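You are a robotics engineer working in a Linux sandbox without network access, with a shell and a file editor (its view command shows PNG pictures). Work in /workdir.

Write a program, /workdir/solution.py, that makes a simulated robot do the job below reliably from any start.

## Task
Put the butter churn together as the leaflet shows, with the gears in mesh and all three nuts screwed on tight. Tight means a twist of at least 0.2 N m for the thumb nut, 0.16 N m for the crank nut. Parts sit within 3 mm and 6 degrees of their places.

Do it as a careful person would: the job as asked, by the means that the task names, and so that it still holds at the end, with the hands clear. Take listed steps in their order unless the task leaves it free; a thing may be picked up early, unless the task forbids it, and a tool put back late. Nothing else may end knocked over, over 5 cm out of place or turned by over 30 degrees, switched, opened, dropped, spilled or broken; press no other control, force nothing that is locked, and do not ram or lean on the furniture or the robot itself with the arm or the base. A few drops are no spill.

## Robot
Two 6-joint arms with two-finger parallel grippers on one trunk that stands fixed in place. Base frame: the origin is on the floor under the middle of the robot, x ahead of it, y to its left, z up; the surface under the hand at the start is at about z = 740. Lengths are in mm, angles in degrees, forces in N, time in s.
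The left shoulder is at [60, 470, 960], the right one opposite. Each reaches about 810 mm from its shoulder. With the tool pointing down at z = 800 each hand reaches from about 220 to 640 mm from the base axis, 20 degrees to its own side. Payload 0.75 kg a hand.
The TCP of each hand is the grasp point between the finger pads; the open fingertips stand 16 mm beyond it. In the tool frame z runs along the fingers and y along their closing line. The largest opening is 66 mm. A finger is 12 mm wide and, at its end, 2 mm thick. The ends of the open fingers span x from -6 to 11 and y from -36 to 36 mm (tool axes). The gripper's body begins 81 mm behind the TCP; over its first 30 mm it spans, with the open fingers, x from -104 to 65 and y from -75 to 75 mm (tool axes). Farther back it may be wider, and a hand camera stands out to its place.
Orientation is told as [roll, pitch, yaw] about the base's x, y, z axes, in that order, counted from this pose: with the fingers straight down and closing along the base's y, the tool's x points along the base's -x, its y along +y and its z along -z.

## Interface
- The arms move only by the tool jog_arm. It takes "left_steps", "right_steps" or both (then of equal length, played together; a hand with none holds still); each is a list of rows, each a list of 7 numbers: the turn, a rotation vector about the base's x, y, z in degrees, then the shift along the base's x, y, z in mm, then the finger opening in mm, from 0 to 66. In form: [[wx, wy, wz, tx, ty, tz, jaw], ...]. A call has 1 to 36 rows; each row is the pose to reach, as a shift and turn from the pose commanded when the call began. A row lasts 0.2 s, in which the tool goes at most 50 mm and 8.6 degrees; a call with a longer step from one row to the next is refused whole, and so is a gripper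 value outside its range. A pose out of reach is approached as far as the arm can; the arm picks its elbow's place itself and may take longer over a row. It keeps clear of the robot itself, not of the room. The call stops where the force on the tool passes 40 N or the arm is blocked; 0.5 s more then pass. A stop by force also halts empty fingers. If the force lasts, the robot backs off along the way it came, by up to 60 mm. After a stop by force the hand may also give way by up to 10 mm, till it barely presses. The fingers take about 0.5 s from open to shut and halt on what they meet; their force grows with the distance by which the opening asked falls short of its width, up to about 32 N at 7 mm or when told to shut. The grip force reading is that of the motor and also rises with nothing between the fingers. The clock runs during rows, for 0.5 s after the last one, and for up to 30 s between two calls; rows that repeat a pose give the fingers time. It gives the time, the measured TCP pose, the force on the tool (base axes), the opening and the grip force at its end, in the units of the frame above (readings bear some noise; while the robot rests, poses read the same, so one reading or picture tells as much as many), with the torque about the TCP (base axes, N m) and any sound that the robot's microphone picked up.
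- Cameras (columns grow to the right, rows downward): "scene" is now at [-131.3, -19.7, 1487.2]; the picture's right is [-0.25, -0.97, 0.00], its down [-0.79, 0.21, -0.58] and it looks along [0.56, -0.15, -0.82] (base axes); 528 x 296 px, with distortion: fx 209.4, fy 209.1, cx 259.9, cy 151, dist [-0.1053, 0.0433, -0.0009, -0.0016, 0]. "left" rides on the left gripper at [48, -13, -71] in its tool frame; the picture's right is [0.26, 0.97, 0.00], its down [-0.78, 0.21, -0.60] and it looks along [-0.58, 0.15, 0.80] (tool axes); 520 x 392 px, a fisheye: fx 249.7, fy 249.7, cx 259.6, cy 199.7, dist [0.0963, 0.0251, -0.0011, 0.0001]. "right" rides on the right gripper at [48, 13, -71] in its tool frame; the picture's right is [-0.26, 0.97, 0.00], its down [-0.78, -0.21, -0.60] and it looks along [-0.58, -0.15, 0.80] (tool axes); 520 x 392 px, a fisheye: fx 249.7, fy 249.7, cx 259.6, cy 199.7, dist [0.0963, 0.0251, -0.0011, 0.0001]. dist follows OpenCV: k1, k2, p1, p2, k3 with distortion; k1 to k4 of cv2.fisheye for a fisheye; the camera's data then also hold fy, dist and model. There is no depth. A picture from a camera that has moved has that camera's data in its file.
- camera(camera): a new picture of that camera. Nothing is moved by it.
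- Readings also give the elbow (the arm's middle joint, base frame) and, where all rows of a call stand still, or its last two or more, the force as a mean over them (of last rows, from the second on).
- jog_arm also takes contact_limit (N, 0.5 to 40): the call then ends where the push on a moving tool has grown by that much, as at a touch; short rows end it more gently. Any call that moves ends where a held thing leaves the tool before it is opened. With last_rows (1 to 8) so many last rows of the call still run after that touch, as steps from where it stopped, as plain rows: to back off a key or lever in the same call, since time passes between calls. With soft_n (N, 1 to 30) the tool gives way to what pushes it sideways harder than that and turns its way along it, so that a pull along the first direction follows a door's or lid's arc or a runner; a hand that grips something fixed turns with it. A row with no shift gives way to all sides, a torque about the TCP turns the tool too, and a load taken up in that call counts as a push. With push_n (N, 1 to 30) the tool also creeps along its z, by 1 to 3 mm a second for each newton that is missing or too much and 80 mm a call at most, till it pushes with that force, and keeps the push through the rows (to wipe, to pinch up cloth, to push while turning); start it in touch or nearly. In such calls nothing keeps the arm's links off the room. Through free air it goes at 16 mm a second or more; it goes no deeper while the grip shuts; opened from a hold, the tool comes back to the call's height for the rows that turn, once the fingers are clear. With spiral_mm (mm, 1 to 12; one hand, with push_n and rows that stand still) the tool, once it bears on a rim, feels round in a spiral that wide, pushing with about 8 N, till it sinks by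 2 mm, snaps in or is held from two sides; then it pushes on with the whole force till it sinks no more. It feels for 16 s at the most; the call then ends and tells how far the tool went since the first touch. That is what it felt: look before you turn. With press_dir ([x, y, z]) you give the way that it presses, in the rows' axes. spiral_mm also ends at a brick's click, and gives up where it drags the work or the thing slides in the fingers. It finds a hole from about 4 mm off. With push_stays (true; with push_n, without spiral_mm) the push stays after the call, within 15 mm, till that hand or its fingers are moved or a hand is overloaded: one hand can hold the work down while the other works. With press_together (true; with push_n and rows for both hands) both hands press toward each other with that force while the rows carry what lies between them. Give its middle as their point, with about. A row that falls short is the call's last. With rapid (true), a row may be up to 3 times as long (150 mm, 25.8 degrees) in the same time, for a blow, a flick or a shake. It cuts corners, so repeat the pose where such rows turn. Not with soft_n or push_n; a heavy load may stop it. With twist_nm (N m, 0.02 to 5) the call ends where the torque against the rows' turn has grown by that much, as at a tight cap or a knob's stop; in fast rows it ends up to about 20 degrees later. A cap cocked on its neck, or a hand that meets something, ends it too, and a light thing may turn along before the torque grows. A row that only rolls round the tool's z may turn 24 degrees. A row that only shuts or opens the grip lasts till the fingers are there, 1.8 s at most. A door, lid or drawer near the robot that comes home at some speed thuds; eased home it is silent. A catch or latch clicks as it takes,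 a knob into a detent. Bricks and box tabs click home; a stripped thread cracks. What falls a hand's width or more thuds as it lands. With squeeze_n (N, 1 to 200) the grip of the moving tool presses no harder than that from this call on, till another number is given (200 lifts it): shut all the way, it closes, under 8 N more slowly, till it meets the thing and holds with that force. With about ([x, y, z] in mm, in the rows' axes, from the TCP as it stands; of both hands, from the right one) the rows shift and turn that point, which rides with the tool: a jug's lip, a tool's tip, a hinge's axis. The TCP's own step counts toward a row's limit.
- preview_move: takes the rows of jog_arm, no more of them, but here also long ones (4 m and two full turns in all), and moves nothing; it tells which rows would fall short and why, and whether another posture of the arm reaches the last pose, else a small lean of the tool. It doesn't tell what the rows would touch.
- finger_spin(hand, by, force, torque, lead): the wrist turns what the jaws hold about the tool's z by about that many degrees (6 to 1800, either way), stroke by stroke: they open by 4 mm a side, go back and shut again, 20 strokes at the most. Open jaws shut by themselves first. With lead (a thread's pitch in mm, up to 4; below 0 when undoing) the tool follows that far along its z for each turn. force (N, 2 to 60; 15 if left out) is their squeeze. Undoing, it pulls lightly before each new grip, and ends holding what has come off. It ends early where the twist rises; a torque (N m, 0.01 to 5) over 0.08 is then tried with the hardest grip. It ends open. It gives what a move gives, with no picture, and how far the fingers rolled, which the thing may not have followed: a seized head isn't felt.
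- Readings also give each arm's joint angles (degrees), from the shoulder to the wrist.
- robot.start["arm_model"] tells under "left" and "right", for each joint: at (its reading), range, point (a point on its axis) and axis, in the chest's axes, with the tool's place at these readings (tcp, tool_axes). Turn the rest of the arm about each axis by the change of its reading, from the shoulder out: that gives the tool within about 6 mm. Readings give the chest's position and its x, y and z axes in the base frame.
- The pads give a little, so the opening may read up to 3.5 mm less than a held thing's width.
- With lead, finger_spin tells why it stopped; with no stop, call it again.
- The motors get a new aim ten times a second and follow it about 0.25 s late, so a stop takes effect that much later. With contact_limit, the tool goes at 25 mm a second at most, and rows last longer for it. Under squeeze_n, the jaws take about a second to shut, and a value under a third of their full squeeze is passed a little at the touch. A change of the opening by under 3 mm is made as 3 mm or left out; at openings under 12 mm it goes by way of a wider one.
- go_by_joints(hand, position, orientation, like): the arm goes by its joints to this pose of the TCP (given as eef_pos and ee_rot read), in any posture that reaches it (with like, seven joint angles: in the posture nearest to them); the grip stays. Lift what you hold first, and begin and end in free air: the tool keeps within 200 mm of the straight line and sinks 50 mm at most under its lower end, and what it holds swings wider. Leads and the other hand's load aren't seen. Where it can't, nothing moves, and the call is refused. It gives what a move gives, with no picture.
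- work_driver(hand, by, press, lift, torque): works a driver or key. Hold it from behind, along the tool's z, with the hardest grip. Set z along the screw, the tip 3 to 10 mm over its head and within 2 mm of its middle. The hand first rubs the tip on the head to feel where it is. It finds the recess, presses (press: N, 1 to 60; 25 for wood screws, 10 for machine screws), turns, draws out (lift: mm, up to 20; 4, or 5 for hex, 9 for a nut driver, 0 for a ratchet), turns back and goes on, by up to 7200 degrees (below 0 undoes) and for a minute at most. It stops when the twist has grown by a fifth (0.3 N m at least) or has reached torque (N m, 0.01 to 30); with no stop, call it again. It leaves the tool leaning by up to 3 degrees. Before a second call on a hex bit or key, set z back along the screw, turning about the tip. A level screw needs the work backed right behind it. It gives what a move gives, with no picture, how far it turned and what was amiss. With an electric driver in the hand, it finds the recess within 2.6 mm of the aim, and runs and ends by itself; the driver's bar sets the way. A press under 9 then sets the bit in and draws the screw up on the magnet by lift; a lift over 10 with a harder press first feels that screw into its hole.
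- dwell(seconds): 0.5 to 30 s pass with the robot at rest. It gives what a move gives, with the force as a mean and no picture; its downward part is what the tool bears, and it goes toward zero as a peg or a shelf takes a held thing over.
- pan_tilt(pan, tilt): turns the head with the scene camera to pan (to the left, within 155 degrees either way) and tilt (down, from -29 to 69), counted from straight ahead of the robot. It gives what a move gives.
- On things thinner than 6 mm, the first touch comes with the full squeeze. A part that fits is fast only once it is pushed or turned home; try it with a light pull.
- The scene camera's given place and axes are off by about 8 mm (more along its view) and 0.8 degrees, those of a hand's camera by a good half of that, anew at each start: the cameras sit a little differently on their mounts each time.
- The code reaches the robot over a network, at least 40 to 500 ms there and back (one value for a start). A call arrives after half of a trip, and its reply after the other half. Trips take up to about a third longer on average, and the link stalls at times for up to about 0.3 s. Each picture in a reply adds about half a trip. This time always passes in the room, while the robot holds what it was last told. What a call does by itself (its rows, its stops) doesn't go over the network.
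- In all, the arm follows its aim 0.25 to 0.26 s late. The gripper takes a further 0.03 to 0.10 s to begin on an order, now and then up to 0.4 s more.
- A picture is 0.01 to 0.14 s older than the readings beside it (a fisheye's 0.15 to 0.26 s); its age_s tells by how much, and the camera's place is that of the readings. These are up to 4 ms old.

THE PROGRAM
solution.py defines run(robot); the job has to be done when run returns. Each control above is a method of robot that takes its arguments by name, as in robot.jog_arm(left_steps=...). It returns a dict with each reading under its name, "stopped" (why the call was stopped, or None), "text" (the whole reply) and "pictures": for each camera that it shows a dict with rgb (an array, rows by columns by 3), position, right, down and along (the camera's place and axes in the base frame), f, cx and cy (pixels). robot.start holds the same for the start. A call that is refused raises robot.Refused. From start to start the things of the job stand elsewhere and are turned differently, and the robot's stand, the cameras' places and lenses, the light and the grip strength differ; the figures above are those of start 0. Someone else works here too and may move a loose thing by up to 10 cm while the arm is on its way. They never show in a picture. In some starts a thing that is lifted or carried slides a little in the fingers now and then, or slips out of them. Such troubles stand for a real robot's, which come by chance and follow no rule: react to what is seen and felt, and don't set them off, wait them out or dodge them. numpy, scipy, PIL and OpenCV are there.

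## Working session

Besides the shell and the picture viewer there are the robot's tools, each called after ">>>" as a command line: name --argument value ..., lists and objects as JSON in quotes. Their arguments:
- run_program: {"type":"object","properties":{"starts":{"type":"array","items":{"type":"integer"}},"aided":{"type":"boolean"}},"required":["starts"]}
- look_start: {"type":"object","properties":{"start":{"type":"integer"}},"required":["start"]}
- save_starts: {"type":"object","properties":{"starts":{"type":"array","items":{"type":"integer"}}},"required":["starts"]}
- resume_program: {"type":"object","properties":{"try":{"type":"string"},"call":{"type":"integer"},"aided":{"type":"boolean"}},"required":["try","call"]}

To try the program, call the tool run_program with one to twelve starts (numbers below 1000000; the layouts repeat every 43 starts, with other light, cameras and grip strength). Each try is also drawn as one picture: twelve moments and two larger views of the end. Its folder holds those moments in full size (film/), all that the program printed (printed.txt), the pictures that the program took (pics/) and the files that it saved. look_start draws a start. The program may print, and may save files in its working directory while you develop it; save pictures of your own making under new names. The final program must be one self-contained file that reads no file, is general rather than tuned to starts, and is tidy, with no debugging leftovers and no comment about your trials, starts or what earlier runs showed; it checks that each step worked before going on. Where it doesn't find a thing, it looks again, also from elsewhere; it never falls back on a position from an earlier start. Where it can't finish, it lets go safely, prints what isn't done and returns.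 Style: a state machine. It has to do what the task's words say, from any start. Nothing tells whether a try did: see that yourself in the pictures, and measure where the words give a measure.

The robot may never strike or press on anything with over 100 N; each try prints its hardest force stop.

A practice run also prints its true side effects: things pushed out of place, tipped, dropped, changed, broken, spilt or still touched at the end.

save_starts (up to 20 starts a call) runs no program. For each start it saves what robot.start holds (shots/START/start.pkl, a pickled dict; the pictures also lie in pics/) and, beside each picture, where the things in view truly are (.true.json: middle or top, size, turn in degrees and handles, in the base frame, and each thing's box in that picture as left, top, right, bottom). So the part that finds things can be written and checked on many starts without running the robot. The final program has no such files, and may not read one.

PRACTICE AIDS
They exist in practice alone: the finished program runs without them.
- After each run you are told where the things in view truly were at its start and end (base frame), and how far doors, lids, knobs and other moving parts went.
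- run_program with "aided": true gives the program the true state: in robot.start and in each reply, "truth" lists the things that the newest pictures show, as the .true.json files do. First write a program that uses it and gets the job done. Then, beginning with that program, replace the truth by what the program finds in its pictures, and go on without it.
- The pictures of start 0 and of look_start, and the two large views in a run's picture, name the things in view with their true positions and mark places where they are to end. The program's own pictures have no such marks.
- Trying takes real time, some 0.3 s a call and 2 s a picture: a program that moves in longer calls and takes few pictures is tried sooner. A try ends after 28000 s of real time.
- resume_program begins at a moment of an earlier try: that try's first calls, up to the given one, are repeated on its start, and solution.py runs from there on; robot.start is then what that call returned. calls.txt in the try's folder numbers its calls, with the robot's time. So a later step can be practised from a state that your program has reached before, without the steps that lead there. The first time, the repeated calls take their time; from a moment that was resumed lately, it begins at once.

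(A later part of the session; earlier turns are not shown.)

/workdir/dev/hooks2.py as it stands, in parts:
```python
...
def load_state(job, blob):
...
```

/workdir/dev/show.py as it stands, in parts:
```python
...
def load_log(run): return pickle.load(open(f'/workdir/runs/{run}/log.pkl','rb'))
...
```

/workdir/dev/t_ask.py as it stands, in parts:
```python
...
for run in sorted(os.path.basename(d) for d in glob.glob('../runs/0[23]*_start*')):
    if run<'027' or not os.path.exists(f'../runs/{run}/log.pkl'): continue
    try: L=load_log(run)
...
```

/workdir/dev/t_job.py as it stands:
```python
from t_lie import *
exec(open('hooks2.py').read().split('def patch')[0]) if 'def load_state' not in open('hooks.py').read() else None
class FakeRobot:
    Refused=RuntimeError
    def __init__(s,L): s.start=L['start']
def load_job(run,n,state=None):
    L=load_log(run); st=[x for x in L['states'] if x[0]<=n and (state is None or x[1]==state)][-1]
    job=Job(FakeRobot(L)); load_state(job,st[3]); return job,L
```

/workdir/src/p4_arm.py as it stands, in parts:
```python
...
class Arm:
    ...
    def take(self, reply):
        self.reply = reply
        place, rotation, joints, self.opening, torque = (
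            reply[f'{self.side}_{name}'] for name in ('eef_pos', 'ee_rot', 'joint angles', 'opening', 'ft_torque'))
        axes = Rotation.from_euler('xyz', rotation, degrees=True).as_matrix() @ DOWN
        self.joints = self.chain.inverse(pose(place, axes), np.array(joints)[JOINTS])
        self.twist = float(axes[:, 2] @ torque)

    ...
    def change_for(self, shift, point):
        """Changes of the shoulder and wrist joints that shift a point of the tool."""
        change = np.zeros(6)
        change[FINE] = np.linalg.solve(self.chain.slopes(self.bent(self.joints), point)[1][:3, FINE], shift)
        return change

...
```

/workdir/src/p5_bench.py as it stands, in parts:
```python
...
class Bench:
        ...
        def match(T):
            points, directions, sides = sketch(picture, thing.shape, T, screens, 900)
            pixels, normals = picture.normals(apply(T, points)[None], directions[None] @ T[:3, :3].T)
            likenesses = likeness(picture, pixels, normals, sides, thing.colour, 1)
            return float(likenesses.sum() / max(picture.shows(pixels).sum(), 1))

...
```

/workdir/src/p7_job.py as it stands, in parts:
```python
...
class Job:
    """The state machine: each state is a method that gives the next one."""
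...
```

View /workdir/pics/m.png

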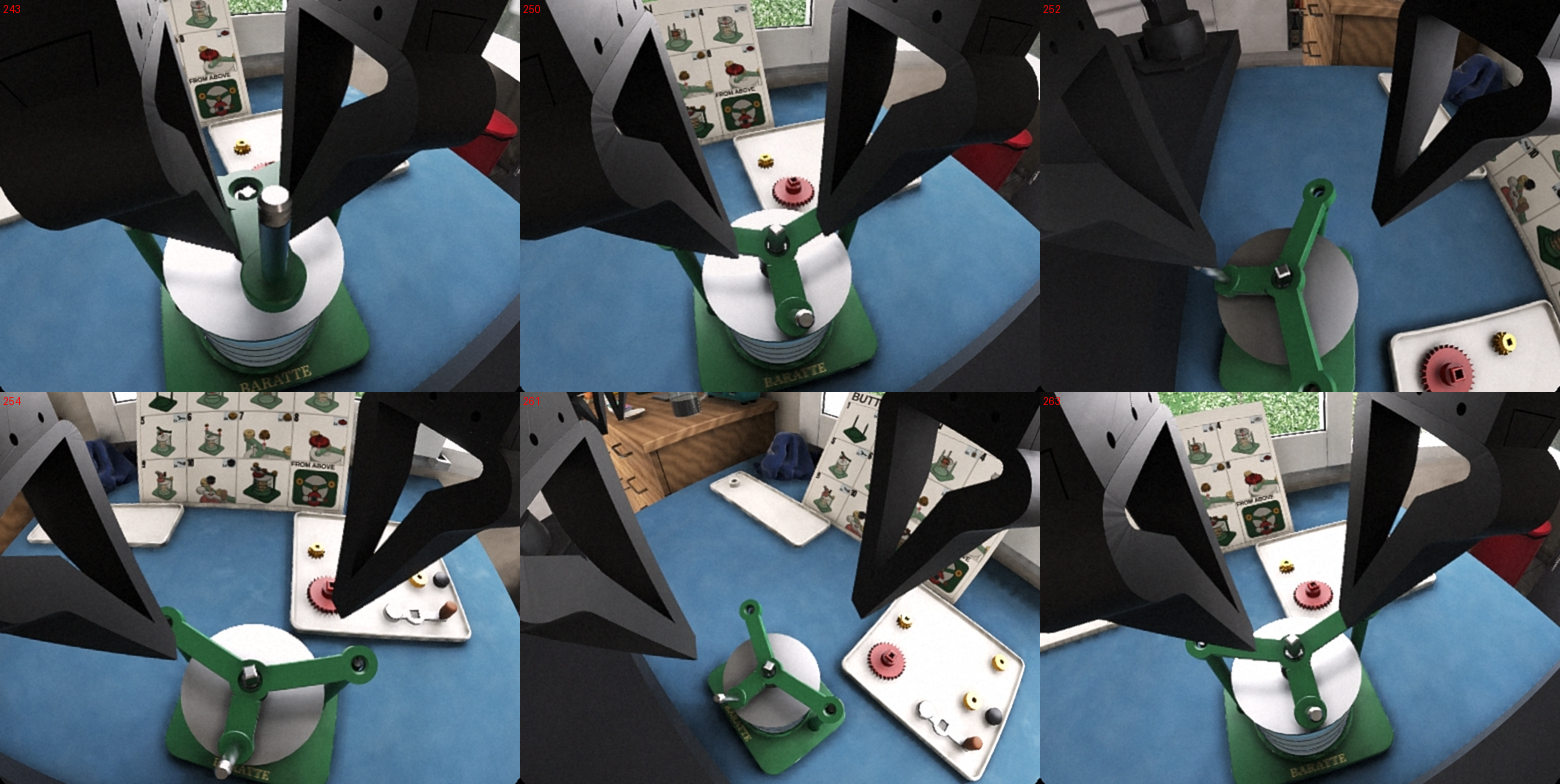

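```bash
cd /workdir/dev; sed -n '/put_on lid/,/inspect lid/p' ../runs/059_start172/out.txt | grep -v "see " | cut -c1-130 | head -60; echo; sed -n '/put_on large gear/,/aim crank/p' ../runs/059_start178/out.txt | cut -c1-150 | grep -v "gear\* " | head -90
```

```text
== 193 put_on lid t=366.8 real=1059
  seat (-0.6,0.2,106.0 yaw -44.8 tilt 0.0) held [ -6.4  -0.2 -31.3   1.5   9.8  23.3]
  203 dip [ -0.1  -0.4 -12. ] gap [ -0.2   1.3 -49.1   0.4  -0.3  -0.3] F [-2.  5.  0.] []
  205 peck [ 0.   1.2 -0. ] gap [  1.1  -0.2 -47.6  -0.4  -0.6  -0.1] F [-6. 14. -3.] []
  206 peck [ 0.9 -0.2 -0. ] gap [ -0.3   0.6 -49.9  -0.1  -0.2  -0.2] F [-1.  1.  1.] []
  207 peck [-0.3  0.5 -0. ] gap [  0.1  -1.5 -48.6  -0.6  -0.4  -0.2] F [-4. 13. -2.] []
  209 peck [ 0.5 -0.3 -0. ] gap [ -0.3   0.4 -49.8  -0.1   0.   -0.1] F [-3.  7. -0.] []
  210 peck [-1.   0.2 -0. ] gap [ -0.2   2.  -52.3   0.5   0.   -0.2] F [ 1. -1.  2.] []
  211 peck [ 0.7  1.1 -0. ] gap [  0.4  -1.8 -48.   -0.7  -0.3  -0.1] F [-6. 13. -3.] []
  213 peck [ 0.3 -1.  -0. ] gap [  0.8  -1.5 -47.2  -0.8  -0.3   0.2] F [-6. 13. -3.] []
  214 peck [ 0.  -2.3 -0. ] gap [  0.7   1.  -47.2  -0.   -0.2   0.1] F [-5. 12. -2.] []
  215 peck [ 1.8  1.3 -0. ] gap [ -2.5   1.2 -49.8   0.1   0.6   0.2] F [-2.  5.  1.] []
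  217 peck [-3.9  1.5 -0. ] gap [  1.3  -1.1 -50.7  -0.   -0.5  -0.1] F [-2.  3.  2.] []
  218 peck [ 1.7 -2.3 -0. ] gap [ -0.2   0.4 -48.6  -0.   -0.3  -0.1] F [-4.  7. -1.] []
  219 peck [ 0.4  1.9 -0. ] gap [ -1.1  -2.1 -46.4  -0.7  -0.1  -0. ] F [-6. 12. -2.] []
  220 slide  gap [ -1.8  -0.2 -36.9  -0.2   0.2  -0.1] F [ 1. -2.  3.] []
  222 peck [-2.4 -1.5 -0. ] gap [  2.8  -1.  -34.8  -0.4  -0.7   0.2] F [-2.  5. -0.] []
  223 slide  gap [  2.6  -0.2 -25.8  -0.2  -0.6   0.1] F [-1.  2.  1.] []
  224 peck [ 3.9 -0.6 -0. ] gap [ -1.1  -2.  -24.6  -0.4   0.3   0.2] F [-3.  8. -0.] []
  225 peck [-2. -0. -0.] gap [  1.7  -0.6 -24.7  -0.1  -0.3   0.2] F [-2.  4.  1.] []
  227 peck [ 1.  -2.5 -0. ] gap [  0.7   0.3 -19.7   0.    0.    0.2] F [-6. 11. -2.] []
  228 slide  gap [  0.9   0.2 -11.    0.1   0.    0.2] F [ 0. -3.  2.] []
  229 peck [ 2.3  1.5 -0. ] gap [ -1.8  -1.3 -12.2  -0.    0.8   0.4] F [-0.  0.  2.] []
  230 peck [-3.6 -0.9 -0. ] gap [  1.8  -1.9 -11.   -0.1  -0.2   0.2] F [-1.  6. -0.] []
put_on: the lid stays 11 mm above its seat
== 230 recover lid t=442.1 real=1104
  231 slide  gap [  3.1  -2.5 -66.4  -0.4  -0.4   0.3] F [ 0.  1. -5.] []
  232 slide  gap  F [-2. -0. -4.] []
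== 232 put_on lid t=447.1 real=1106
  seat (-0.6,0.2,106.0 yaw -44.8 tilt 0.0) held [ -6.5  -0.  -31.2   2.1  10.1  23.1]
  241 dip [  0.2   0.  -12.5] gap [  0.2   0.3 -44.4  -1.3  -0.5   0.2] F [-7. 14. -2.] []
  242 slide  gap [ -0.1   0.8 -32.8  -1.2  -0.5   0.2] F [ 1. -1.  3.] []
  243 slide  gap [ -0.4   1.  -20.7  -1.3  -0.5   0.2] F [-1.  2.  2.] []
  244 slide  gap [-0.7  1.4 -8.6 -1.2 -0.5  0.1] F [-1.  1.  2.] []
  245 dip [ -0.   0. -12.] gap [-1.1  1.5 -0.5 -1.2 -0.3  0.2] F [-3.  7.  5.] []
== 248 inspect lid t=468.4 real=1121

== 522 put_on large gear t=979.5 real=1422
  seat (-42.4,0.2,140.7 yaw 12.1 tilt 0.0) held [ -1.7  -0.3 -28.3  -0.6  -1.  -30.7]
  525 see bridge 0.75/60/1.84 by [ 1.1  1.5 -3.3  0.1  0.2 -0.3] err [ 2.   0.9 -3.3] 0.9
  527 see bridge 0.78/59/2.02 by [-0.7  0.3 -3.2  0.1  0.2  0. ] err [ 1.4  1.1 -3.2] 0.9
  530 see bridge 0.74/85/2.09 by [ 0.6  0.1 -3.2  0.   0.  -0. ] err [ 1.9  1.2 -3.2] 0.9
  531 dip [  0.3  -0.2 -14.2] gap [ -1.5  -1.3 -40.2  -0.5   0.2  -0. ] F [-4. -5.  5.] []
  532 see bridge 0.72/105/1.87 by [-1.5 -0.1 -0.3  0.1 -0.2  0.4] err [ 0.4  1.  -0.3] 1.3
  533 peck [-2.1 -1.1 -0. ] gap [ -0.3   1.  -30.3   2.4  -2.5  -0.2] F [-3. -5. -1.] []
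  534 slide  gap [  0.2   1.6 -19.6   2.2  -2.4  -0. ] F [-0. -1.  2.] []
  535 slide  gap [  0.8   1.7 -10.4   2.1  -2.4  -0.1] F [-0. -2.  5.] []
  536 peck [ 0.7  1.4 -0. ] gap [ 0.6  1.9 -6.6  1.9 -2.2 -0. ] F [-2. -4. -0.] []
  537 dip [  0.    0.  -10.6] gap [ 0.6  1.2 -2.4  2.1 -2.4 -0. ] F [ -4. -10.   7.] []
== 540 inspect large gear t=1013.8 real=1447
  541 see bridge 0.82/245/2.01 by [ 1.3 -1.6 -2.2 -0.1 -0.1 -0.1] err [ 1.8 -0.5 -2.2] 1.2
  541 see large gear 0.70/827/1.60 by [-1.9  0.3  4.9  0.2 -0.5  1.5] err [-0.2 -1.5  2.2] 0.6
  543 see bridge 0.65/254/1.91 by [-0.8  1.3 -3.2  0.   0.2  0.1] err [ 1.   0.8 -3.2] 1.3
  543 see large gear 0.66/844/1.48 by [-1.3 -1.1  5.7  0.2 -0.2  1.4] err [-0.  -1.5  2.3] 0.7
  545 see bridge 0.77/254/2.01 by [ 0.4 -1.9 -1.6 -0.1 -0.3 -0. ] err [ 1.5 -1.1 -1.6] 1.2
  545 see large gear 0.63/831/1.44 by [-1.5  0.8  4.1 -0.3 -0.2  1.1] err [-0.4 -1.5  2. ] 0.3
inspect: the large gear does not sit in its place
== 545 recover large gear t=1023.3 real=1454
  546 slide  gap  F [-1. -1. -4.] []
  547 slide  gap  F [ 1. -0. -4.] []
== 547 aim large gear t=1027.8 real=1455
  550 see frame 0.79/223/2.05 by [-1.3  0.5  0.6 -0.1  0.1  0. ] err [ 1.1 -0.6  0.6] 1.1
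  550 see bridge 0.79/235/2.04 by [ 0.7  0.2 -1.9  0.1 -0.3  0.1] err [ 1.6 -0.4 -1.3] 1.3
  550 see small gear 0.59/355/1.44 by [-0.1  0.3  2.3  0.1 -0.1  1.2] err [-0.1  0.   0.7] -0.0
== 550 find large gear t=1031.5 real=1458
  552 see large gear 0.52/330/1.11 by [-0.1 -0.6  1.4  0.  -0.1 -0.3] err [-0.3 -2.2  3.4] 0.0
== 552 pick large gear t=1035.0 real=1461
  grasp right large gear at [251. -64. 884.] cost 0.0 lean 0 tip 11.8 open 40 world 0 j [ 1. 71.  1.] room 7.7 stretch 476
  554 see large gear 0.58/831/1.36 by [  0.2   0.8  -0.7   0.    0.  -11.3] err [-0.3 -1.4  2.7] -11.3
  556 see large gear 0.62/804/1.52 by [-0.2  0.2 -1.   0.   0.  -0. ] err [-0.6 -1.2  1.8] -11.4
  560 clasp large gear 23.5 (23.4) force 25.4
== 562 put_on large gear t=1049.8 real=1476
  seat (-42.0,0.3,140.7 yaw 11.8 tilt 0.0) held [ -3.1  -0.2 -28.   -0.3  -1.  -35.8]
  566 see bridge 0.73/70/1.95 by [ 1.1 -1.4 -3.5  0.1  0.1  0. ] err [ 2.8 -1.7 -3.5] 1.3
  569 see bridge 0.73/67/1.86 by [-0.2  2.8 -3.9  0.2  0.2 -0.8] err [ 2.4  1.1 -3.9] 0.6
  573 see bridge 0.75/93/2.07 by [ 0.3 -0.2 -4.   0.   0.   0.5] err [ 2.7  0.8 -4. ] 1.1
  574 dip [ -0.1  -0.7 -12.2] gap [ -1.   -2.3 -40.3  -0.   -0.3   0.5] F [-2. -6. 10.] []
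  575 see bridge 0.82/102/2.17 by [-0.4  0.1 -4.1 -0.   0.1 -0.2] err [ 2.4  0.9 -4.1] 0.9
  576 peck [-0.6 -1.  -0. ] gap [ -0.9  -0.5 -40.1   2.9  -2.7   0.2] F [-2. -6.  8.] []
  577 peck [-0.7 -0.4 -0. ] gap [  1.4   1.6 -32.8   4.1  -3.5   0. ] F [-2. -1.  1.] []
  578 slide  gap [  2.5   1.9 -22.8   3.9  -3.5  -0. ] F [-2. -1.  7.] []
  579 peck [ 2.   1.5 -0. ] gap [  2.3   2.3 -20.2   3.7  -3.2  -3.4] F [-4. -5.  3.] []
  580 slide  gap [ 2.9  2.3 -8.1  3.6 -3.2 -3.5] F [-2. -0.  4.] []
  581 dip [  0.   0. -12.] gap [ 2.7  1.8 -5.2  3.7 -3.1 -3.5] F [-5. -5. 13.] []
  582 see bridge 0.77/209/1.69 by [-2.8 -2.1  2.1  0.2 -0.6  0.6] err [-0.3 -1.3  2.1] 1.5
  583 peck [-0.  -0.8  0. ] gap [-0.9 -1.2  0.   0.8 -0.5  2.6] F [-4. -7. 12.] []
== 586 inspect large gear t=1091.9 real=1504
  587 see bridge 0.85/228/2.12 by [ 2.   0.8 -2.4 -0.  -0.2 -0.3] err [ 1.7 -0.4 -2.4] 1.2
  587 see large gear 0.68/811/1.61 by [-2.4 -1.3  4.8 -0.2 -0.4  0. ] err [ 0.2 -1.3  2. ] 0.2
  589 see bridge 0.69/247/2.01 by [-0.7  0.9 -2.6  0.1  0.1  0.2] err [ 0.9  0.4 -2.6] 1.4
  589 see large gear 0.62/839/1.41 by [-1.6 -2.2  4.7 -0.2 -0.1  0.2] err [ 0.4 -1.3  1.8] 0.6
  591 see bridge 0.77/249/2.02 by [ 0.5 -1.3 -2.  -0.1 -0.2 -0.2] err [ 1.5 -0.9 -2. ] 1.2
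  591 see large gear 0.58/841/1.38 by [-2.3 -1.   4.5 -0.4 -0.2 -0.1] err [-0.  -1.4  2. ] 0.1
inspect: the large gear does not sit in its place
== 591 recover large gear t=1100.8 real=1510
  592 slide  gap  F [-2. -0. -4.] []
  593 slide  gap  F [ 1.  1. -3.] []
== 593 aim large gear t=1105.3 real=1511
  596 see frame 0.75/219/2.02 by [-0.7  0.6  0.4 -0.1  0.1  0.1] err [ 1.3 -0.5  0.4] 1.1
  596 see bridge 0.79/230/2.04 by [ 0.3  0.8 -2.   0.  -0.1 -0.4] err [ 1.8  0.4 -1.6] 0.9
  596 see small gear 0.52/347/1.31 by [ 0.6  0.2  2.1  0.2 -0.3 -0.3] err [ 0.4 -0.4  0.2] 1.6
== 596 find large gear t=1109.0 real=1513
  598 see large gear 0.56/329/1.18 by [ 0.1 -0.8  2.3  0.  -0.1 -0.3] err [ 0.3 -2.1  4.3] -0.2
== 598 pick large gear t=1112.0 real=1515
  grasp right large gear at [251. -64. 885.] cost 0.0 lean 0 tip 11.8 open 40 world 0 j [ 1. 71.  1.] room 7.5 stretch 477
  600 see large gear 0.63/837/1.43 by [ 0.4  0.7 -2.   0.1 -0.   0.7] err [ 0.5 -1.3  2.3] 0.5
  602 see large gear 0.64/777/1.55 by [-0.2  0.3 -0.5  0.1 -0.1  0. ] err [ 0.2 -1.   1.8] 0.5
  607 clasp large gear 22.4 (23.4) force 25.5
== 609 put_on large gear t=1127.3 real=1526
  seat (-41.7,1.4,140.7 yaw -14.8 tilt 0.0) held [ -2.3  -0.2 -28.3  -0.3  -0.8 -52.1]
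  612 see bridge 0.62/53/1.64 by [-0.   0.2 -2.5  0.1  0.1  0.1] err [ 1.7  0.6 -2.5] 1.0
  615 see bridge 0.72/53/1.84 by [ 0.1 -0.3 -3.2  0.1  0.2  0.3] err [ 1.9  0.3 -3.2] 1.3
  618 see bridge 0.76/86/1.79 by [-2.6 -2.2  3.1 -0.  -0.5 -0.1] err [-0.5 -2.2  3.1] 1.2
  619 dip [ -0.  -0. -12.] gap [ -4.5  -5.1 -33.8   0.4  -0.6  -0. ] F [-3. -7.  9.] []
  620 see bridge 0.68/94/1.61 by [ 0.3  0.6  2.9  0.2 -0.5 -0.1] err [-0.3 -1.5  2.9] 1.1
  621 peck [-2.9 -3.2 -0. ] gap [ -0.5  -0.4 -25.7   3.5  -3.8   0. ] F [-2. -0.  0.] []
  622 slide  gap [ -0.1  -0.6 -15.4   3.3  -3.8   0.1] F [-1.  0.  6.] []
  623 peck [-0.1 -0.5 -0. ] gap [ -0.1  -0.2 -13.    3.   -3.6   0.1] F [-2. -3.  0.] []
  624 dip [ -0.  -0. -12.] gap [ 0.3 -0.3 -3.   3.7 -4.   0.2] F [-2. -4.  3.] []
  625 dip [ 0. -0. -7.] gap [ 0.1 -0.4  0.4  4.  -4.1  0.1] F [-6. -9.  6.] []
== 628 inspect large gear t=1160.6 real=1549
  629 see bridge 0.83/219/2.09 by [ 2.1  0.9 -2.3 -0.  -0.3  0. ] err [ 1.7 -0.5 -2.3] 1.1
  629 see large gear 0.65/809/1.61 by [-2.7 -3.5  5.2 -0.3  0.1 -0.9] err [-0.3 -1.7  2.4] 0.4
  631 see bridge 0.72/243/1.94 by [-0.3 -0.2 -0.9  0.1 -0.1 -0.4] err [ 1.4 -0.8 -0.9] 0.7
  631 see large gear 0.65/844/1.46 by [-1.8 -3.2  3.3 -0.1  0.1 -0.2] err [ 0.2 -1.6  2. ] 0.8
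== 631 aim crank t=1165.1 real=1552
```

```bash
cd /workdir/dev; sed -n '/aim second thumb/,/put_on second/p' ../runs/059_start174/out.txt | cut -c1-150 | grep -v "see frame\|see bridge\|slide\|stud end" | head -60; echo; grep -n "!!" ../runs/059_start180/out.txt | cut -c1-200;  sed -n '/put_on large gear/,/inspect large/p' ../runs/059_start180/out.txt | cut -c1-150 | head -50
```

```text
== 343 aim second thumb nut t=598.0 real=1231
== 345 find second thumb nut t=602.4 real=1233
  347 see second thumb nut 0.65/181/1.70 by [-3.6  3.1 -2.2  0.   0.1  0.2] err [ 9.2  5.3 -1.2] tilt 90
  347 see second thumb nut 0.51/269/1.34 by [-1.3  0.1 -1.  -0.  -0.   0. ] err [10.6  5.3 16.9] tilt 90
347 discover second thumb nut [ 699 -379  752] t90 err [20.4  4.  12.6] tilt 90
== 347 pick second thumb nut t=608.2 real=1239
  grasp right second thumb nut at [ 699. -379.  752.] cost 14.8 lean 56 tip 4.650000000000002 open 44 world 34 j [-22.  26.  39.] room 9.6 stretch 522
  349 see second thumb nut 0.79/177/2.27 by [-3.1  0.  -0.6  1.6  2.6  0.7] err [21.3  6.1 14.7] tilt 90
  349 see second thumb nut 0.60/264/1.72 by [ 0.5 -0.2 -0.8 -1.4 -2.4  0. ] err [ 0.4  8.6 14.3] tilt 90
pick: the second thumb nut is not where it was
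== 349 recover second thumb nut t=614.7 real=1242
== 351 aim second thumb nut t=618.4 real=1243
== 354 find second thumb nut t=624.1 real=1246
  356 see second thumb nut 0.73/250/1.88 by [ 0.4 -3.1  0.3  0.8  0.1 -0. ] err [ 0.4  6.9 11.7] tilt 90
  356 see second thumb nut 0.84/202/2.25 by [ 0.3 -0.2 -0.1 -0.3 -0.5  0. ] err [20.7  4.1 11.4] tilt 90
356 discover second thumb nut [ 679 -376  751] t91 err [ 0.3  6.8 12. ] tilt 90
== 356 pick second thumb nut t=629.8 real=1255
  grasp right second thumb nut at [ 679. -376.  751.] cost 22.9 lean 104 tip 4.650000000000002 open 44 world 20 j [17. 56.  7.] room 17.1 stretch 575
  358 see second thumb nut 0.60/250/1.83 by [-0.6  2.6 -1.5  2.9  0.9  2.3] err [-0.9  8.4 14.3] tilt 90
  358 see second thumb nut 0.78/194/2.21 by [-0.4  0.6  0.6 -2.2 -1.1  0. ] err [18.4  5.2 15. ] tilt 90
pick: the second thumb nut is not where it was
== 358 recover second thumb nut t=636.9 real=1257
== 360 aim second thumb nut t=640.6 real=1258
== 365 find second thumb nut t=648.7 real=1262
  367 see second thumb nut 0.83/202/2.16 by [ 3.4 -2.2 -1.8 -1.6 -0.6  0. ] err [20.2  3.9 11.1] tilt 90
  367 see second thumb nut 0.71/248/1.80 by [-0.3  0.3 -0.1  0.2  0.2  0. ] err [-0.   6.7 11.5] tilt 90
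367 discover second thumb nut -
== 367 pick second thumb nut t=654.2 real=1269
  grasp right second thumb nut at [ 679. -376.  750.] cost 24.9 lean 104 tip 4.650000000000002 open 44 world 20 j [18. 54.  7.] room 16.4 stretch 572
  369 see second thumb nut 0.60/253/1.81 by [-0.5  2.1 -1.   0.6  5.8  0.1] err [-0.8  7.9 13.4] tilt 90
  369 see second thumb nut 0.84/191/2.30 by [-0.   1.3  0.5 -0.1 -4.1  0. ] err [18.7  5.7 14.4] tilt 90
pick: the second thumb nut is not where it was
== 369 recover second thumb nut t=660.8 real=1272
== 371 aim second thumb nut t=664.6 real=1274
== 374 find second thumb nut t=670.5 real=1276
  376 see second thumb nut 0.82/201/2.22 by [ 2.8  0.7 -1.6  0.  -2.   0.3] err [20.1  3.  13. ] tilt 90
  376 see second thumb nut 0.77/248/1.94 by [-0.1  0.   0.  -0.5 -0.1 -0. ] err [-0.   5.8 13.2] tilt 90
376 discover second thumb nut -
== 376 pick second thumb nut t=676.0 real=1287
  grasp right second thumb nut at [ 679. -377.  752.] cost 26.9 lean 104 tip 4.650000000000002 open 44 world 21 j [17. 54.  7.] room 18.0 stretch 571
  378 see second thumb nut 0.63/249/1.93 by [ 4.1 -0.   1.6  0.3 -2.8  1.2] err [ 2.   8.6 10.4] tilt 90
  378 see second thumb nut 0.76/188/2.20 by [-0.8  1.   1.8 -0.4  0.7 -0. ] err [20.2  5.2 11.8] tilt 90
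  380 see second thumb nut 0.60/264/1.84 by [-2.5  1.8 -1.6  2.7  5.4 -0. ] err [ 0.3  8.2 13.4] tilt 90
  380 see second thumb nut 0.74/176/2.22 by [-1.3  1.2  1.6 -1.9 -0.5 -0. ] err [18.6  5.8 15. ] tilt 90
  389 settle 8 UNSETTLED [-1.  -0.3 -2.3 -0.3  0.7  0.4]
  391 clasp second thumb nut 27.0 (26.400000000000002) force 25.3
  393 see second thumb nut* 0.49/202/1.52 by [-0.4  0.5 -0.4  2.4 -0.1  0.3] err [-1.4  8.8 14.3] tilt 91
  393 see second thumb nut* 0.53/201/1.54 by [-0.6  0.7 -0.8  2.8 -0.3  0.4] err [-1.8  8.9 14.7] tilt 91
  393 see second thumb nut* 0.52/202/1.52 by [-0.7  0.8  6.   3.  -0.5  0.5] err [-2.   8.9 14.9] tilt 91
== 393 put_on second thumb nut t=701.2 real=1298
== 402 aim second thumb nut t=747.7 real=1342
== 404 find second thumb nut t=752.0 real=1345
  406 see second thumb nut 0.91/185/2.69 by [-7.4  3.6 -2.   0.1 -0.1 -1. ] err [ 6.8  2.8 -2. ]
  406 see second thumb nut 0.55/270/1.95 by [ 0.5 -0.4 -1.4 -0.  -0.  -0.1] err [ 7.4  3.  16.3]
  406 see large gear 0.76/868/1.43 by [ 0.5  0.1 -1.6 -0.1  0.1  0.1] err [ 4.5  3.2 -1.6] 0.9
  406 see crank 0.85/347/1.67 by [-2.4 -3.  -2.9  0.2  0.1  0.1] err [ 8.5  1.1 -2.9] 1.2
== 406 pick second thumb nut t=756.5 real=1348
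  grasp right second thumb nut at [ 492. -305.  746.] cost 0.5 lean 0 tip 4.5 open 44 world 0 j [  4.  51. -31.] room 6.9 stretch 462
  408 see second thumb nut 0.88/181/2.66 by [ 1.1 -0.4 -0.5 -0.1  0.1 -3.5] err [ 6.1  3.8 -0.5]
  408 see second thumb nut 0.54/267/1.84 by [ 0.1 -0.2 -4.3  0.1  0.  -0.6] err [ 6.2  3.8 19.2]

106:  185 !! stopped in row 7 (left hand): the held thing left the tool; the commanded pose is now the measured one ['stopped in row 7 (left hand): the held thing left the tool; the commanded pose is 
208:  289 !! stopped in row 11 (right hand): the force on the tool passed its limit at 40 N (the readings are from after the stop); the commanded pose is now the measured one []
361:  542 !! stopped in row 4 (right hand): the held thing left the tool; the commanded pose is now the measured one ['stopped in row 4 (right hand): the held thing left the tool; the commanded pose i
== 541 put_on large gear t=887.8 real=1408
  seat (-43.2,1.1,140.7 yaw 9.3 tilt 0.0) held [ -2.6  -0.1 -27.5  -0.3  -0.6 -35.3]
  542 !! stopped in row 4 (right hand): the held thing left the tool; the commanded pose is now the measured one ['stopped in row 4 (right hand): the 
put_on: the large gear slipped out of the right hand
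== 542 recover large gear t=892.2 real=1410
  543 slide  gap  F [-1.  0. -4.] []
  547 slide  gap  F [ 2.  1. -4.] []
== 547 aim large gear t=899.7 real=1412
  550 see frame 0.85/229/2.26 by [-0.   0.   0.1 -0.2  0.3 -0.1] err [-1.5  0.6  0.1] 0.8
  550 see bridge 0.75/438/1.92 by [-0.1 -0.2 -0.1 -0.   0.   0.2] err [-1.8  1.6 -0. ] 0.4
  550 see small gear 0.56/429/1.33 by [ 0.3 -0.2  0.3 -0.  -0.2  1.4] err [-1.8  1.7 -0.1] 2.1
== 550 find large gear t=903.1 real=1415
  553 see large gear 0.59/900/1.17 by [ 31.  -23.5   0.1  -0.   -0.2   1.7] err [0.  2.8 0.1] 0.7
  553 see crank nut 0.73/225/2.23 by [ 0.3 -0.4  0.5 -0.  -0.1 -0. ] err [1.8 2.7 0.5]
  553 see crank nut 0.55/307/1.71 by [-0.7 -0.7 -4.   0.1 -0.1  0. ] err [ 2.5  2.  18.3]
== 553 pick large gear t=907.9 real=1418
  grasp right large gear at [ 448. -175.  746.] cost 0.0 lean 0 tip 11.8 open 40 world 0 j [ 1. 56. -2.] room 15.8 stretch 490
  555 see large gear 0.71/865/1.60 by [-0.3  0.2 -0.3  0.1 -0.1 -0. ] err [-0.3  3.  -0.3] 0.6
  557 see large gear 0.68/798/1.64 by [-0.1 -0.1  0.5 -0.  -0.  -0.1] err [-0.4  2.9  0.2] 0.5
  562 settle 4  [-0.4 -0.3 -0.9 -0.   0.1  0.2]
  564 clasp large gear 23.4 (23.4) force 33.4
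  566 see large gear* 0.70/627/1.73 by [ 0.4  0.1  0.2 -0.2 -0.3  0. ] err [-0.3  3.5  0.1] 0.6
  566 see large gear* 0.70/627/1.73 by [ 0.4  0.1  0.3 -0.2 -0.3  0. ] err [-0.3  3.5  0.1] 0.6
  566 see large gear* 0.71/633/1.74 by [ 0.4  0.1  7.2 -0.2 -0.3  0. ] err [-0.3  3.5  0.1] 0.6
== 566 put_on large gear t=923.2 real=1433
  seat (-43.3,0.7,140.7 yaw 21.1 tilt 0.0) held [ -3.3  -0.1 -29.2  -0.3  -0.1 -35.3]
  570 see large gear* 0.73/634/1.84 by [-0.1  0.  -0.2  0.2 -0.3  1.8] err [-2.6  1.9  1.1] 1.0
  570 see bridge 0.78/108/2.15 by [ 0.9  0.5 -2.5 -0.1  0.3  0.1] err [-0.8  2.  -2.5] 0.5
  572 see large gear* 0.73/633/1.85 by [-0.1  0.  -0.1  0.2 -0.3  1.8] err [-2.8  1.6  1. ] 1.0
  572 see bridge 0.72/97/2.01 by [-0.5 -0.1 -1.7 -0.   0.2  0.1] err [-1.3  2.  -1.7] 0.5
  575 see large gear* 0.71/635/1.83 by [-0.1  0.  -0.1  0.3 -0.3  1.9] err [-2.3  0.7  1. ] 1.0
  575 see bridge 0.77/142/2.24 by [-0.   0.  -1.3 -0.2  0.2 -0.1] err [-1.3  2.  -1.3] 0.4
  576 dip [ -0.5   1.  -12. ] gap [  0.4  -0.8 -27.5   0.8  -0.9   0. ] F [-4. -7. -1.] []
  577 slide  gap [  0.6  -0.1 -14.3   0.7  -0.9   0.1] F [-1. -0.  2.] []
  578 slide  gap [ 0.8 -0.4 -6.4  0.5 -0.9  0.1] F [-0.  1.  2.] []
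  579 dip [  0.   -0.  -10.4] gap [ 0.6 -0.3 -2.3  0.7 -0.9 -0. ] F [-4. -5. 10.] []
== 582 inspect large gear t=950.0 real=1452
```

```bash
cd /workdir/dev; sed -n 186,232p ../runs/059_start180/out.txt | cut -c1-150;  python3 - <<'EOF'
from t_job import *
L=load_log('059_start180')
for e in L['log']:
    if 286<=e['n']<=291:
        r=e['rep']; t=[x for x in (r.get('truth') or []) if x['name'] in('churn bridge','thumb nut')]
        print(e['n'],e['name'],r.get('right_eef_pos'),r.get('right_ee_rot'),r.get('right_opening'),r.get('right_ft_force'),[(x['centre'],x['foot_top_z'],x['tilt']) for x in t],len(e['kw'].get('right_steps',[])))
EOF
```

```text
  grasp right first thumb nut at [ 595. -354.  746.] cost 0.3 lean 0 tip 4.5 open 44 world 0 j [ 1. 66. 13.] room 5.9 stretch 548
  268 see first thumb nut 0.84/180/2.67 by [-1.   0.1  0.1 -0.2  0.  -0.7] err [1.2 4.4 0.1]
  268 see first thumb nut 0.49/266/1.81 by [-0.1 -0.  -4.8  0.   0.  -5.9] err [ 1.3  4.5 19.7]
  270 see first thumb nut 0.85/179/2.63 by [ 0.1  0.3 -0.4  0.  -0.  -0. ] err [ 1.3  4.8 -0.4]
  270 see first thumb nut 0.50/264/1.73 by [-0.1 -0.  -4.7  0.   0.   3.2] err [ 1.4  4.7 19.6]
  274 clasp first thumb nut 26.3 (26.5) force 33.3
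  276 see first thumb nut* 0.73/113/2.28 by [ 1.2  0.1  0.1  1.5 -0.5 -0. ] err [ 1.3  5.  -0.5]
  276 see first thumb nut* 0.73/113/2.28 by [ 1.2  0.   0.1  1.5 -0.4 -0. ] err [ 1.3  5.  -0.5]
  276 see first thumb nut* 0.74/112/2.29 by [ 1.2  0.   7.1  1.5 -0.5 -0. ] err [ 1.3  5.  -0.6]
== 276 put_on first thumb nut t=469.4 real=1166
  seat (23.2,-63.5,140.7 yaw 150.4 tilt 0.0) held [  0.1   0.2 -20.3   2.1   0.1   3.3]
  280 see first thumb nut* 0.78/113/2.05 by [ 0.2  0.1 -0.3 -0.1  0.2  0. ] err [-1.1  2.   0.4] tilt 2
  280 see first thumb nut* 0.78/113/2.05 by [ 0.2  0.1 -0.3 -0.1  0.2  0. ] err [-1.1  2.   0.4] tilt 2
  280 see first thumb nut* 0.81/113/2.08 by [ 0.2  0.1  6.7 -0.2  0.1  0. ] err [-1.2  2.1  0.4] tilt 2
  280 see bridge 0.75/273/1.81 by [ 0.3  0.5  0.1  0.1 -0.2  0.1] err [-1.5  2.2  1.1] 0.9
  283 see first thumb nut* 0.77/113/2.01 by [ 0.1  0.1 -0.2 -0.1  0.2  0. ] err [-1.8  2.2  0.1] tilt 2
  283 see bridge 0.81/274/1.88 by [-0.1 -0.2 -0.   0.  -0.2  0.1] err [-1.7  2.1  1. ] 1.0
  286 see first thumb nut* 0.80/113/2.10 by [-0.   0.1 -0.1 -0.   0.3  0. ] err [-1.7  2.1  0.2]
  286 see bridge 0.79/243/1.83 by [-0.2  0.3 -0.3  0.1 -0.4  0.1] err [-1.8  2.4  0.7] 1.1
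  287 dip [ -0.4   1.  -10.4] gap [-1.1 -2.1 -7.9  0.3 -0.  -0.2] F [-3. -5.  7.] []
  288 see first thumb nut* 0.79/113/2.11 by [ 0.   0.1 -0.2 -0.1  0.2  0. ] err [-2.   2.3  0.3] tilt 2
  288 see bridge 0.77/249/1.80 by [-0.1 -0.3 -0.2  0.1 -0.4 -0.1] err [-2.   2.1  0.8] 1.0
  289 !! stopped in row 11 (right hand): the force on the tool passed its limit at 40 N (the readings are from after the stop); the commanded pose is 
put_on: the right arm was stopped: stopped in row 11 (right hand): the force on the tool passed its limit at 40 N (the readings are from after the sto
== 289 recover first thumb nut t=491.8 real=1181
  290 slide  gap  F [-0.  1. -3.] []
  291 slide  gap [ -1.1  -4.1 -38.9  -0.4  -0.1  -0.2] F [-0.  1. -5.] []
== 291 put_on first thumb nut t=495.4 real=1183
  seat (23.2,-63.5,140.7 yaw 150.4 tilt 0.0) held [  0.2   0.4 -20.5   2.    0.3   3.3]
  294 see first thumb nut* 0.75/113/2.00 by [ 0.5  0.  -0.6 -0.   0.2  0. ] err [-1.7  1.5  0.6] tilt 2
  294 see bridge 0.77/281/1.82 by [-1.4 -1.4 -0.3  0.1 -0.3 -0.9] err [-1.4  2.   0.7] 1.1
  296 see first thumb nut* 0.76/113/1.99 by [ 0.4  0.  -0.6  0.   0.3  0. ] err [-1.8  2.1  0.2] tilt 2
  296 see bridge 0.79/277/1.83 by [ 0.1 -0.1 -0.1  0.2 -0.5  0. ] err [-1.3  1.9  0.9] 1.1
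  300 see first thumb nut* 0.76/113/2.04 by [ 0.3  0.1 -0.4  0.1  0.2  0. ] err [-1.4  1.9  0.6]
  300 see bridge 0.78/249/1.80 by [-0.3 -0.1  0.1  0.1 -0.5  0.1] err [-1.7  1.8  1.1] 1.2
  301 dip [-0.6  0.2 -9.3] gap [-0.5 -0.8 -7.1  0.4 -0.5  0.2] F [-4. -5.  6.] []
  302 see first thumb nut* 0.82/113/2.15 by [ 0.4  0.1 -0.8  0.1  0.3  0. ] err [-1.6  1.9 -0.4]
  302 see bridge 0.76/234/1.77 by [ 0.7  1.2 -0.3  0.3 -0.5 -0.2] err [-1.9  1.9  0.7] 1.0
  303 roll 245 j5 158 twist -0.151 dz -1.62 open 26.0 
  304 see first thumb nut* 0.76/108/1.97 by [ 0.1  0.1  0.2 -0.3 -0.1  0. ] err [-0.4  1.9 -0. ]
  304 see bridge 0.70/339/1.84 by [ 1.4 -0.4  1.1  0.  -0.5 -0.1] err [-0.6  1.3  2.1] 0.9
== 304 screw first thumb nut t=511.1 real=1196
  311 clasp first thumb nut 26.9 (26.5) force 32.9
  312 roll 303 j5 146 twist -0.130 dz -0.92 open 26.9 
  319 clasp first thumb nut 26.9 (26.5) force 32.7
  320 roll 304 j5 146 twist -0.122 dz -0.39 open 26.9 
  327 clasp first thumb nut 26.7 (26.5) force 32.5
286 camera None None None None [([282.0, -43.0, 895.0], [872.0, 917.0], 1), ([309.0, -111.0, 901.0], [893.0, 909.0], 1), ([504.0, -338.0, 753.0], [746.0, 761.0], 0)] 0
287 jog_arm [309.5, -111.0, 907.7] [-1.5, -0.6, 143.2] 26.2 [-2.9, -4.8, 7.3] [([282.0, -43.0, 895.0], [872.0, 917.0], 1), ([310.0, -108.0, 896.0], [888.0, 904.0], 2), ([504.0, -338.0, 753.0], [746.0, 761.0], 0)] 6
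288 camera None None None None [([282.0, -43.0, 895.0], [872.0, 917.0], 1), ([310.0, -108.0, 896.0], [888.0, 904.0], 2), ([504.0, -338.0, 753.0], [746.0, 761.0], 0)] 0
289 jog_arm [308.1, -113.5, 907.0] [-0.6, -0.6, 143.1] 26.2 [1.7, 1.2, 1.0] [([281.0, -44.0, 895.0], [872.0, 917.0], 1), ([308.0, -110.0, 895.0], [888.0, 903.0], 0), ([504.0, -338.0, 753.0], [746.0, 761.0], 0)] 11
290 jog_arm [308.1, -113.5, 907.0] [-0.6, -0.5, 143.1] 26.2 [0.8, 2.3, 0.5] [([281.0, -44.0, 895.0], [872.0, 917.0], 1), ([308.0, -110.0, 895.0], [888.0, 903.0], 0), ([504.0, -338.0, 753.0], [746.0, 761.0], 0)] 0
291 jog_arm [309.3, -109.4, 938.8] [-1.9, -1.0, 143.1] 26.2 [-0.1, 1.3, -4.9] [([280.0, -44.0, 895.0], [872.0, 917.0], 1), ([309.0, -106.0, 927.0], [919.0, 935.0], 2), ([504.0, -338.0, 753.0], [746.0, 761.0], 0)] 7
```

```bash
cd /workdir/dev; cat > t_dip.py <<'EOF'
import glob,re,numpy as np,collections
np.set_printoptions(precision=1,suppress=True,linewidth=200)
num=lambda s:np.array([float(x) for x in s.split()])
D=collections.defaultdict(list); I=collections.defaultdict(list)
for f in sorted(glob.glob('../runs/0[345]*_start*/out.txt')):
    if int(f.split('/')[2][:3])<39: continue
    for blk in open(f).read().split('\n== ')[1:]:
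        h=blk.split('\n')[0]; m=re.match(r'\d+ (\w+) (.*) t=',h)
        if not m: continue
        if m[1]=='put_on':
            mv=re.findall(r'(dip|peck|slide) (?:\[(.*?)\])? gap \[(.*?)\]',blk)
            if mv and mv[0][0]=='dip': D[m[2]].append((f.split('/')[2],num(mv[0][1]),num(mv[0][2]),sum(x[0]=='peck' for x in mv)))
        if m[1]=='inspect':
            s=re.findall(r'see '+m[2]+r' [\d./]+ by \[(.*?)\]',blk)
            if s: I[m[2]].append((f.split('/')[2],num(s[0])))
for k,v in D.items():
    c=np.array([x[1] for x in v]); g=np.array([x[2] for x in v]); p=np.array([x[3] for x in v])
    print(k,len(v),'cmd',c.mean(0),c.std(0),'gap after',g.mean(0),g.std(0),'pecks>0 %.2f mean %.1f'%((p>0).mean(),p.mean()), 'corr',np.round([np.polyfit(c[:,i],g[:,i],1)[0] for i in (0,1)],2))
for k,v in I.items():
    g=np.array([x[1] for x in v]); print('inspect',k,len(v),g.mean(0)[:3],g.std(0)[:3],np.sort(g[:,2])[[0,1,2,-3,-2,-1]])
EOF
python3 t_dip.py
```

```text
small gear 36 cmd [ -0.1   0.2 -12.4] [0.6 0.6 0.7] gap after [ -0.3  -0.9 -12.8   0.9  -0.7  -0. ] [0.6 0.6 2.6 0.4 0.4 0.5] pecks>0 0.19 mean 0.2 corr [-0.2 -0.1]
jar 51 cmd [ -0.    0.1 -12.7] [1.5 1.5 0.9] gap after [-0.4  2.3 -2.   0.2 -0.2 -0.1] [0.8 1.3 1.9 0.5 0.5 0.5] pecks>0 0.20 mean 0.5 corr [0.2 0.1]
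paddle 49 cmd [  0.1  -0.8 -12.1] [1.3 1.7 0.3] gap after [-1.4  2.9 -5.9  0.1 -0.2  0.5] [1.1 1.5 2.3 0.6 0.5 0.9] pecks>0 0.71 mean 0.9 corr [-0.3 -0.1]
lid 41 cmd [  0.1  -0.3 -12.7] [1.1 0.7 1.3] gap after [ -0.2   0.7 -45.5  -0.8  -0.4   0. ] [0.8 1.1 2.2 0.5 0.4 0.5] pecks>0 0.46 mean 1.2 corr [-0.3 -0.6]
bridge 39 cmd [ -0.1   0.1 -12.4] [0.6 0.6 0.5] gap after [ -0.2  -0.8 -10.7   0.9  -0.4  -0.1] [0.5 0.6 2.5 0.4 0.4 0.4] pecks>0 0.23 mean 0.8 corr [-0.2  0.1]
first thumb nut 37 cmd [ -0.1   0.4 -10.8] [0.5 0.6 1.1] gap after [-0.5 -0.1 -7.4  0.6 -0.5  0.1] [0.6 0.7 0.4 0.3 0.3 0.2] pecks>0 0.08 mean 0.1 corr [ 0.1 -0.4]
second thumb nut 35 cmd [  0.    0.  -11.1] [0.4 0.6 1.5] gap after [-0.5 -0.6 -7.2  0.6 -0.3 -0. ] [0.6 0.7 0.8 0.3 0.3 0.2] pecks>0 0.11 mean 0.1 corr [-0.3  0. ]
large gear 36 cmd [  0.4  -0.5 -12.5] [0.9 1.6 1. ] gap after [ -0.3  -0.8 -32.5   1.3  -0.4  -0. ] [1.  1.1 4.1 0.7 0.4 0.6] pecks>0 0.39 mean 0.8 corr [-0.  -0.2]
crank 36 cmd [  0.    0.2 -12.5] [0.5 0.6 0.7] gap after [-0.3 -0.7 -1.7  1.1 -0.5  0.2] [0.5 0.5 1.5 0.6 0.5 0.4] pecks>0 0.17 mean 0.3 corr [-0.3 -0.2]
crank nut 34 cmd [ -0.1  -0.  -10.9] [0.5 0.5 1.2] gap after [ 0.3 -0.4 -6.6  0.8 -0.3 -0. ] [0.5 0.7 0.6 0.3 0.2 0.3] pecks>0 0.12 mean 0.1 corr [ 0.1 -0.4]
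inspect small gear 36 [-0.4 -0.7  0.7] [0.9 1.8 0.9] [-0.9 -0.8 -0.5  2.   2.2  2.5]
inspect jar 51 [-0.1  0.5  0.2] [0.6 0.7 0.3] [-0.5 -0.4 -0.3  0.7  0.7  0.8]
inspect paddle 48 [-2.1  0.8 -0.5] [2.5 2.1 0.6] [-1.3 -1.2 -1.2  0.3  0.4  2.5]
inspect lid 40 [-0.5 -0.  -1.1] [1.1 0.6 0.4] [-1.9 -1.9 -1.9 -0.6 -0.5 -0.5]
inspect bridge 38 [-0.1 -1.6  0.5] [1.  0.7 1.5] [-1.9 -1.5 -0.8  1.5  1.9  8.3]
inspect first thumb nut 36 [-0.6 -0.2 -0.8] [0.7 0.7 0.9] [-2.3 -2.2 -2.1  0.9  1.   1.2]
inspect second thumb nut 35 [ 0.2 -0.5 -1.5] [0.6 0.4 0.8] [-3.  -2.8 -2.6 -0.4 -0.1  0.1]
inspect large gear 36 [-0.4 -0.9  2.2] [1.1 1.1 1. ] [0.7 0.7 0.9 4.8 4.9 5.2]
inspect crank 36 [ 0.2 -0.1  0.7] [1.7 1.1 0.7] [-0.3 -0.1 -0.1  1.5  2.   3.2]
inspect crank nut 33 [-0.  -0.1 -0.5] [0.4 0.3 0.6] [-2.1 -1.8 -1.6  0.4  0.5  0.5]
```

```bash
cd /workdir/dev; cat > t_dip2.py <<'EOF'
from t_job import *
import glob,re
num=lambda s:np.array([float(x) for x in s.split()])
R=[]
for f in sorted(glob.glob('../runs/0[45]*_start*/out.txt')):
    run=f.split('/')[2]
    if not os.path.exists(f'../runs/{run}/log.pkl'): continue
    L=None
    for blk in open(f).read().split('\n== ')[1:]:
        m=re.match(r'(\d+) put_on (bridge|small gear|large gear|lid) t=',blk)
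        if not m: continue
        mv=re.findall(r'(\d+) (dip|peck|slide) (?:\[(.*?)\])? gap \[(.*?)\] F \[(.*?)\]',blk)
        if not(mv and mv[0][1]=='dip'): continue
        L=L or load_log(run); n=int(mv[0][0]); log={e['n']:e for e in L['log']}
        job=Job(FakeRobot(L)); load_state(job,[x for x in L['states'] if x[0]==int(m[1]) and x[1]=='put_on'][0][3]); h=job.hand
        prev=[k for k in range(n-1,n-6,-1) if log[k]['name']=='jog_arm'][0]
        h.take(log[prev]['rep']); j0=h.joints; ch=h.change_for(num(mv[0][2]),h.cargo.held[:3,3]); h.take(log[n]['rep'])
        R.append((m[2],h.side,ch,h.joints-j0,num(mv[0][3]),num(mv[0][4])))
pickle.dump(R,open('dip2.pkl','wb'))
for side in ('left','right'):
    S=[r for r in R if r[1]==side]; c=np.array([r[2] for r in S]); a=np.array([r[3] for r in S])
    print(side,len(S),'asked',c.mean(0),c.std(0),'\n   extra',(a-c).mean(0),(a-c).std(0))
    for k in (3,4):
        for lo,hi in ((-9,-.1),(-.1,.1),(.1,9)):
            q=(c[:,k]>lo)&(c[:,k]<=hi)
            if q.any(): print('    j',k,lo,hi,q.sum(),(a-c)[q,k].mean().round(2),(a-c)[q,k].std().round(2))
EOF
python3 t_dip2.py
```

```text
left 41 asked [ 0.    1.31  0.   -0.   -0.41  0.  ] [0.   0.13 0.   0.27 0.18 0.  ] 
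   extra [-0.   -0.19  0.14  0.03 -0.33 -0.  ] [0.02 0.25 0.26 0.17 0.27 0.08]
    j 3 -9 -0.1 10 -0.15 0.06
    j 3 -0.1 0.1 19 0.07 0.16
    j 3 0.1 9 12 0.13 0.15
    j 4 -9 -0.1 39 -0.35 0.26
    j 4 -0.1 0.1 2 0.08 0.11
right 111 asked [ 0.    1.51  0.   -0.04 -0.35  0.  ] [0.   0.09 0.   0.22 0.27 0.  ] 
   extra [ 0.02 -0.24 -0.04 -0.   -0.14  0.01] [0.05 0.34 0.14 0.16 0.2  0.1 ]
    j 3 -9 -0.1 35 -0.05 0.14
    j 3 -0.1 0.1 52 0.0 0.14
    j 3 0.1 9 24 0.06 0.19
    j 4 -9 -0.1 100 -0.17 0.17
    j 4 -0.1 0.1 4 -0.01 0.23
    j 4 0.1 9 7 0.15 0.29
```

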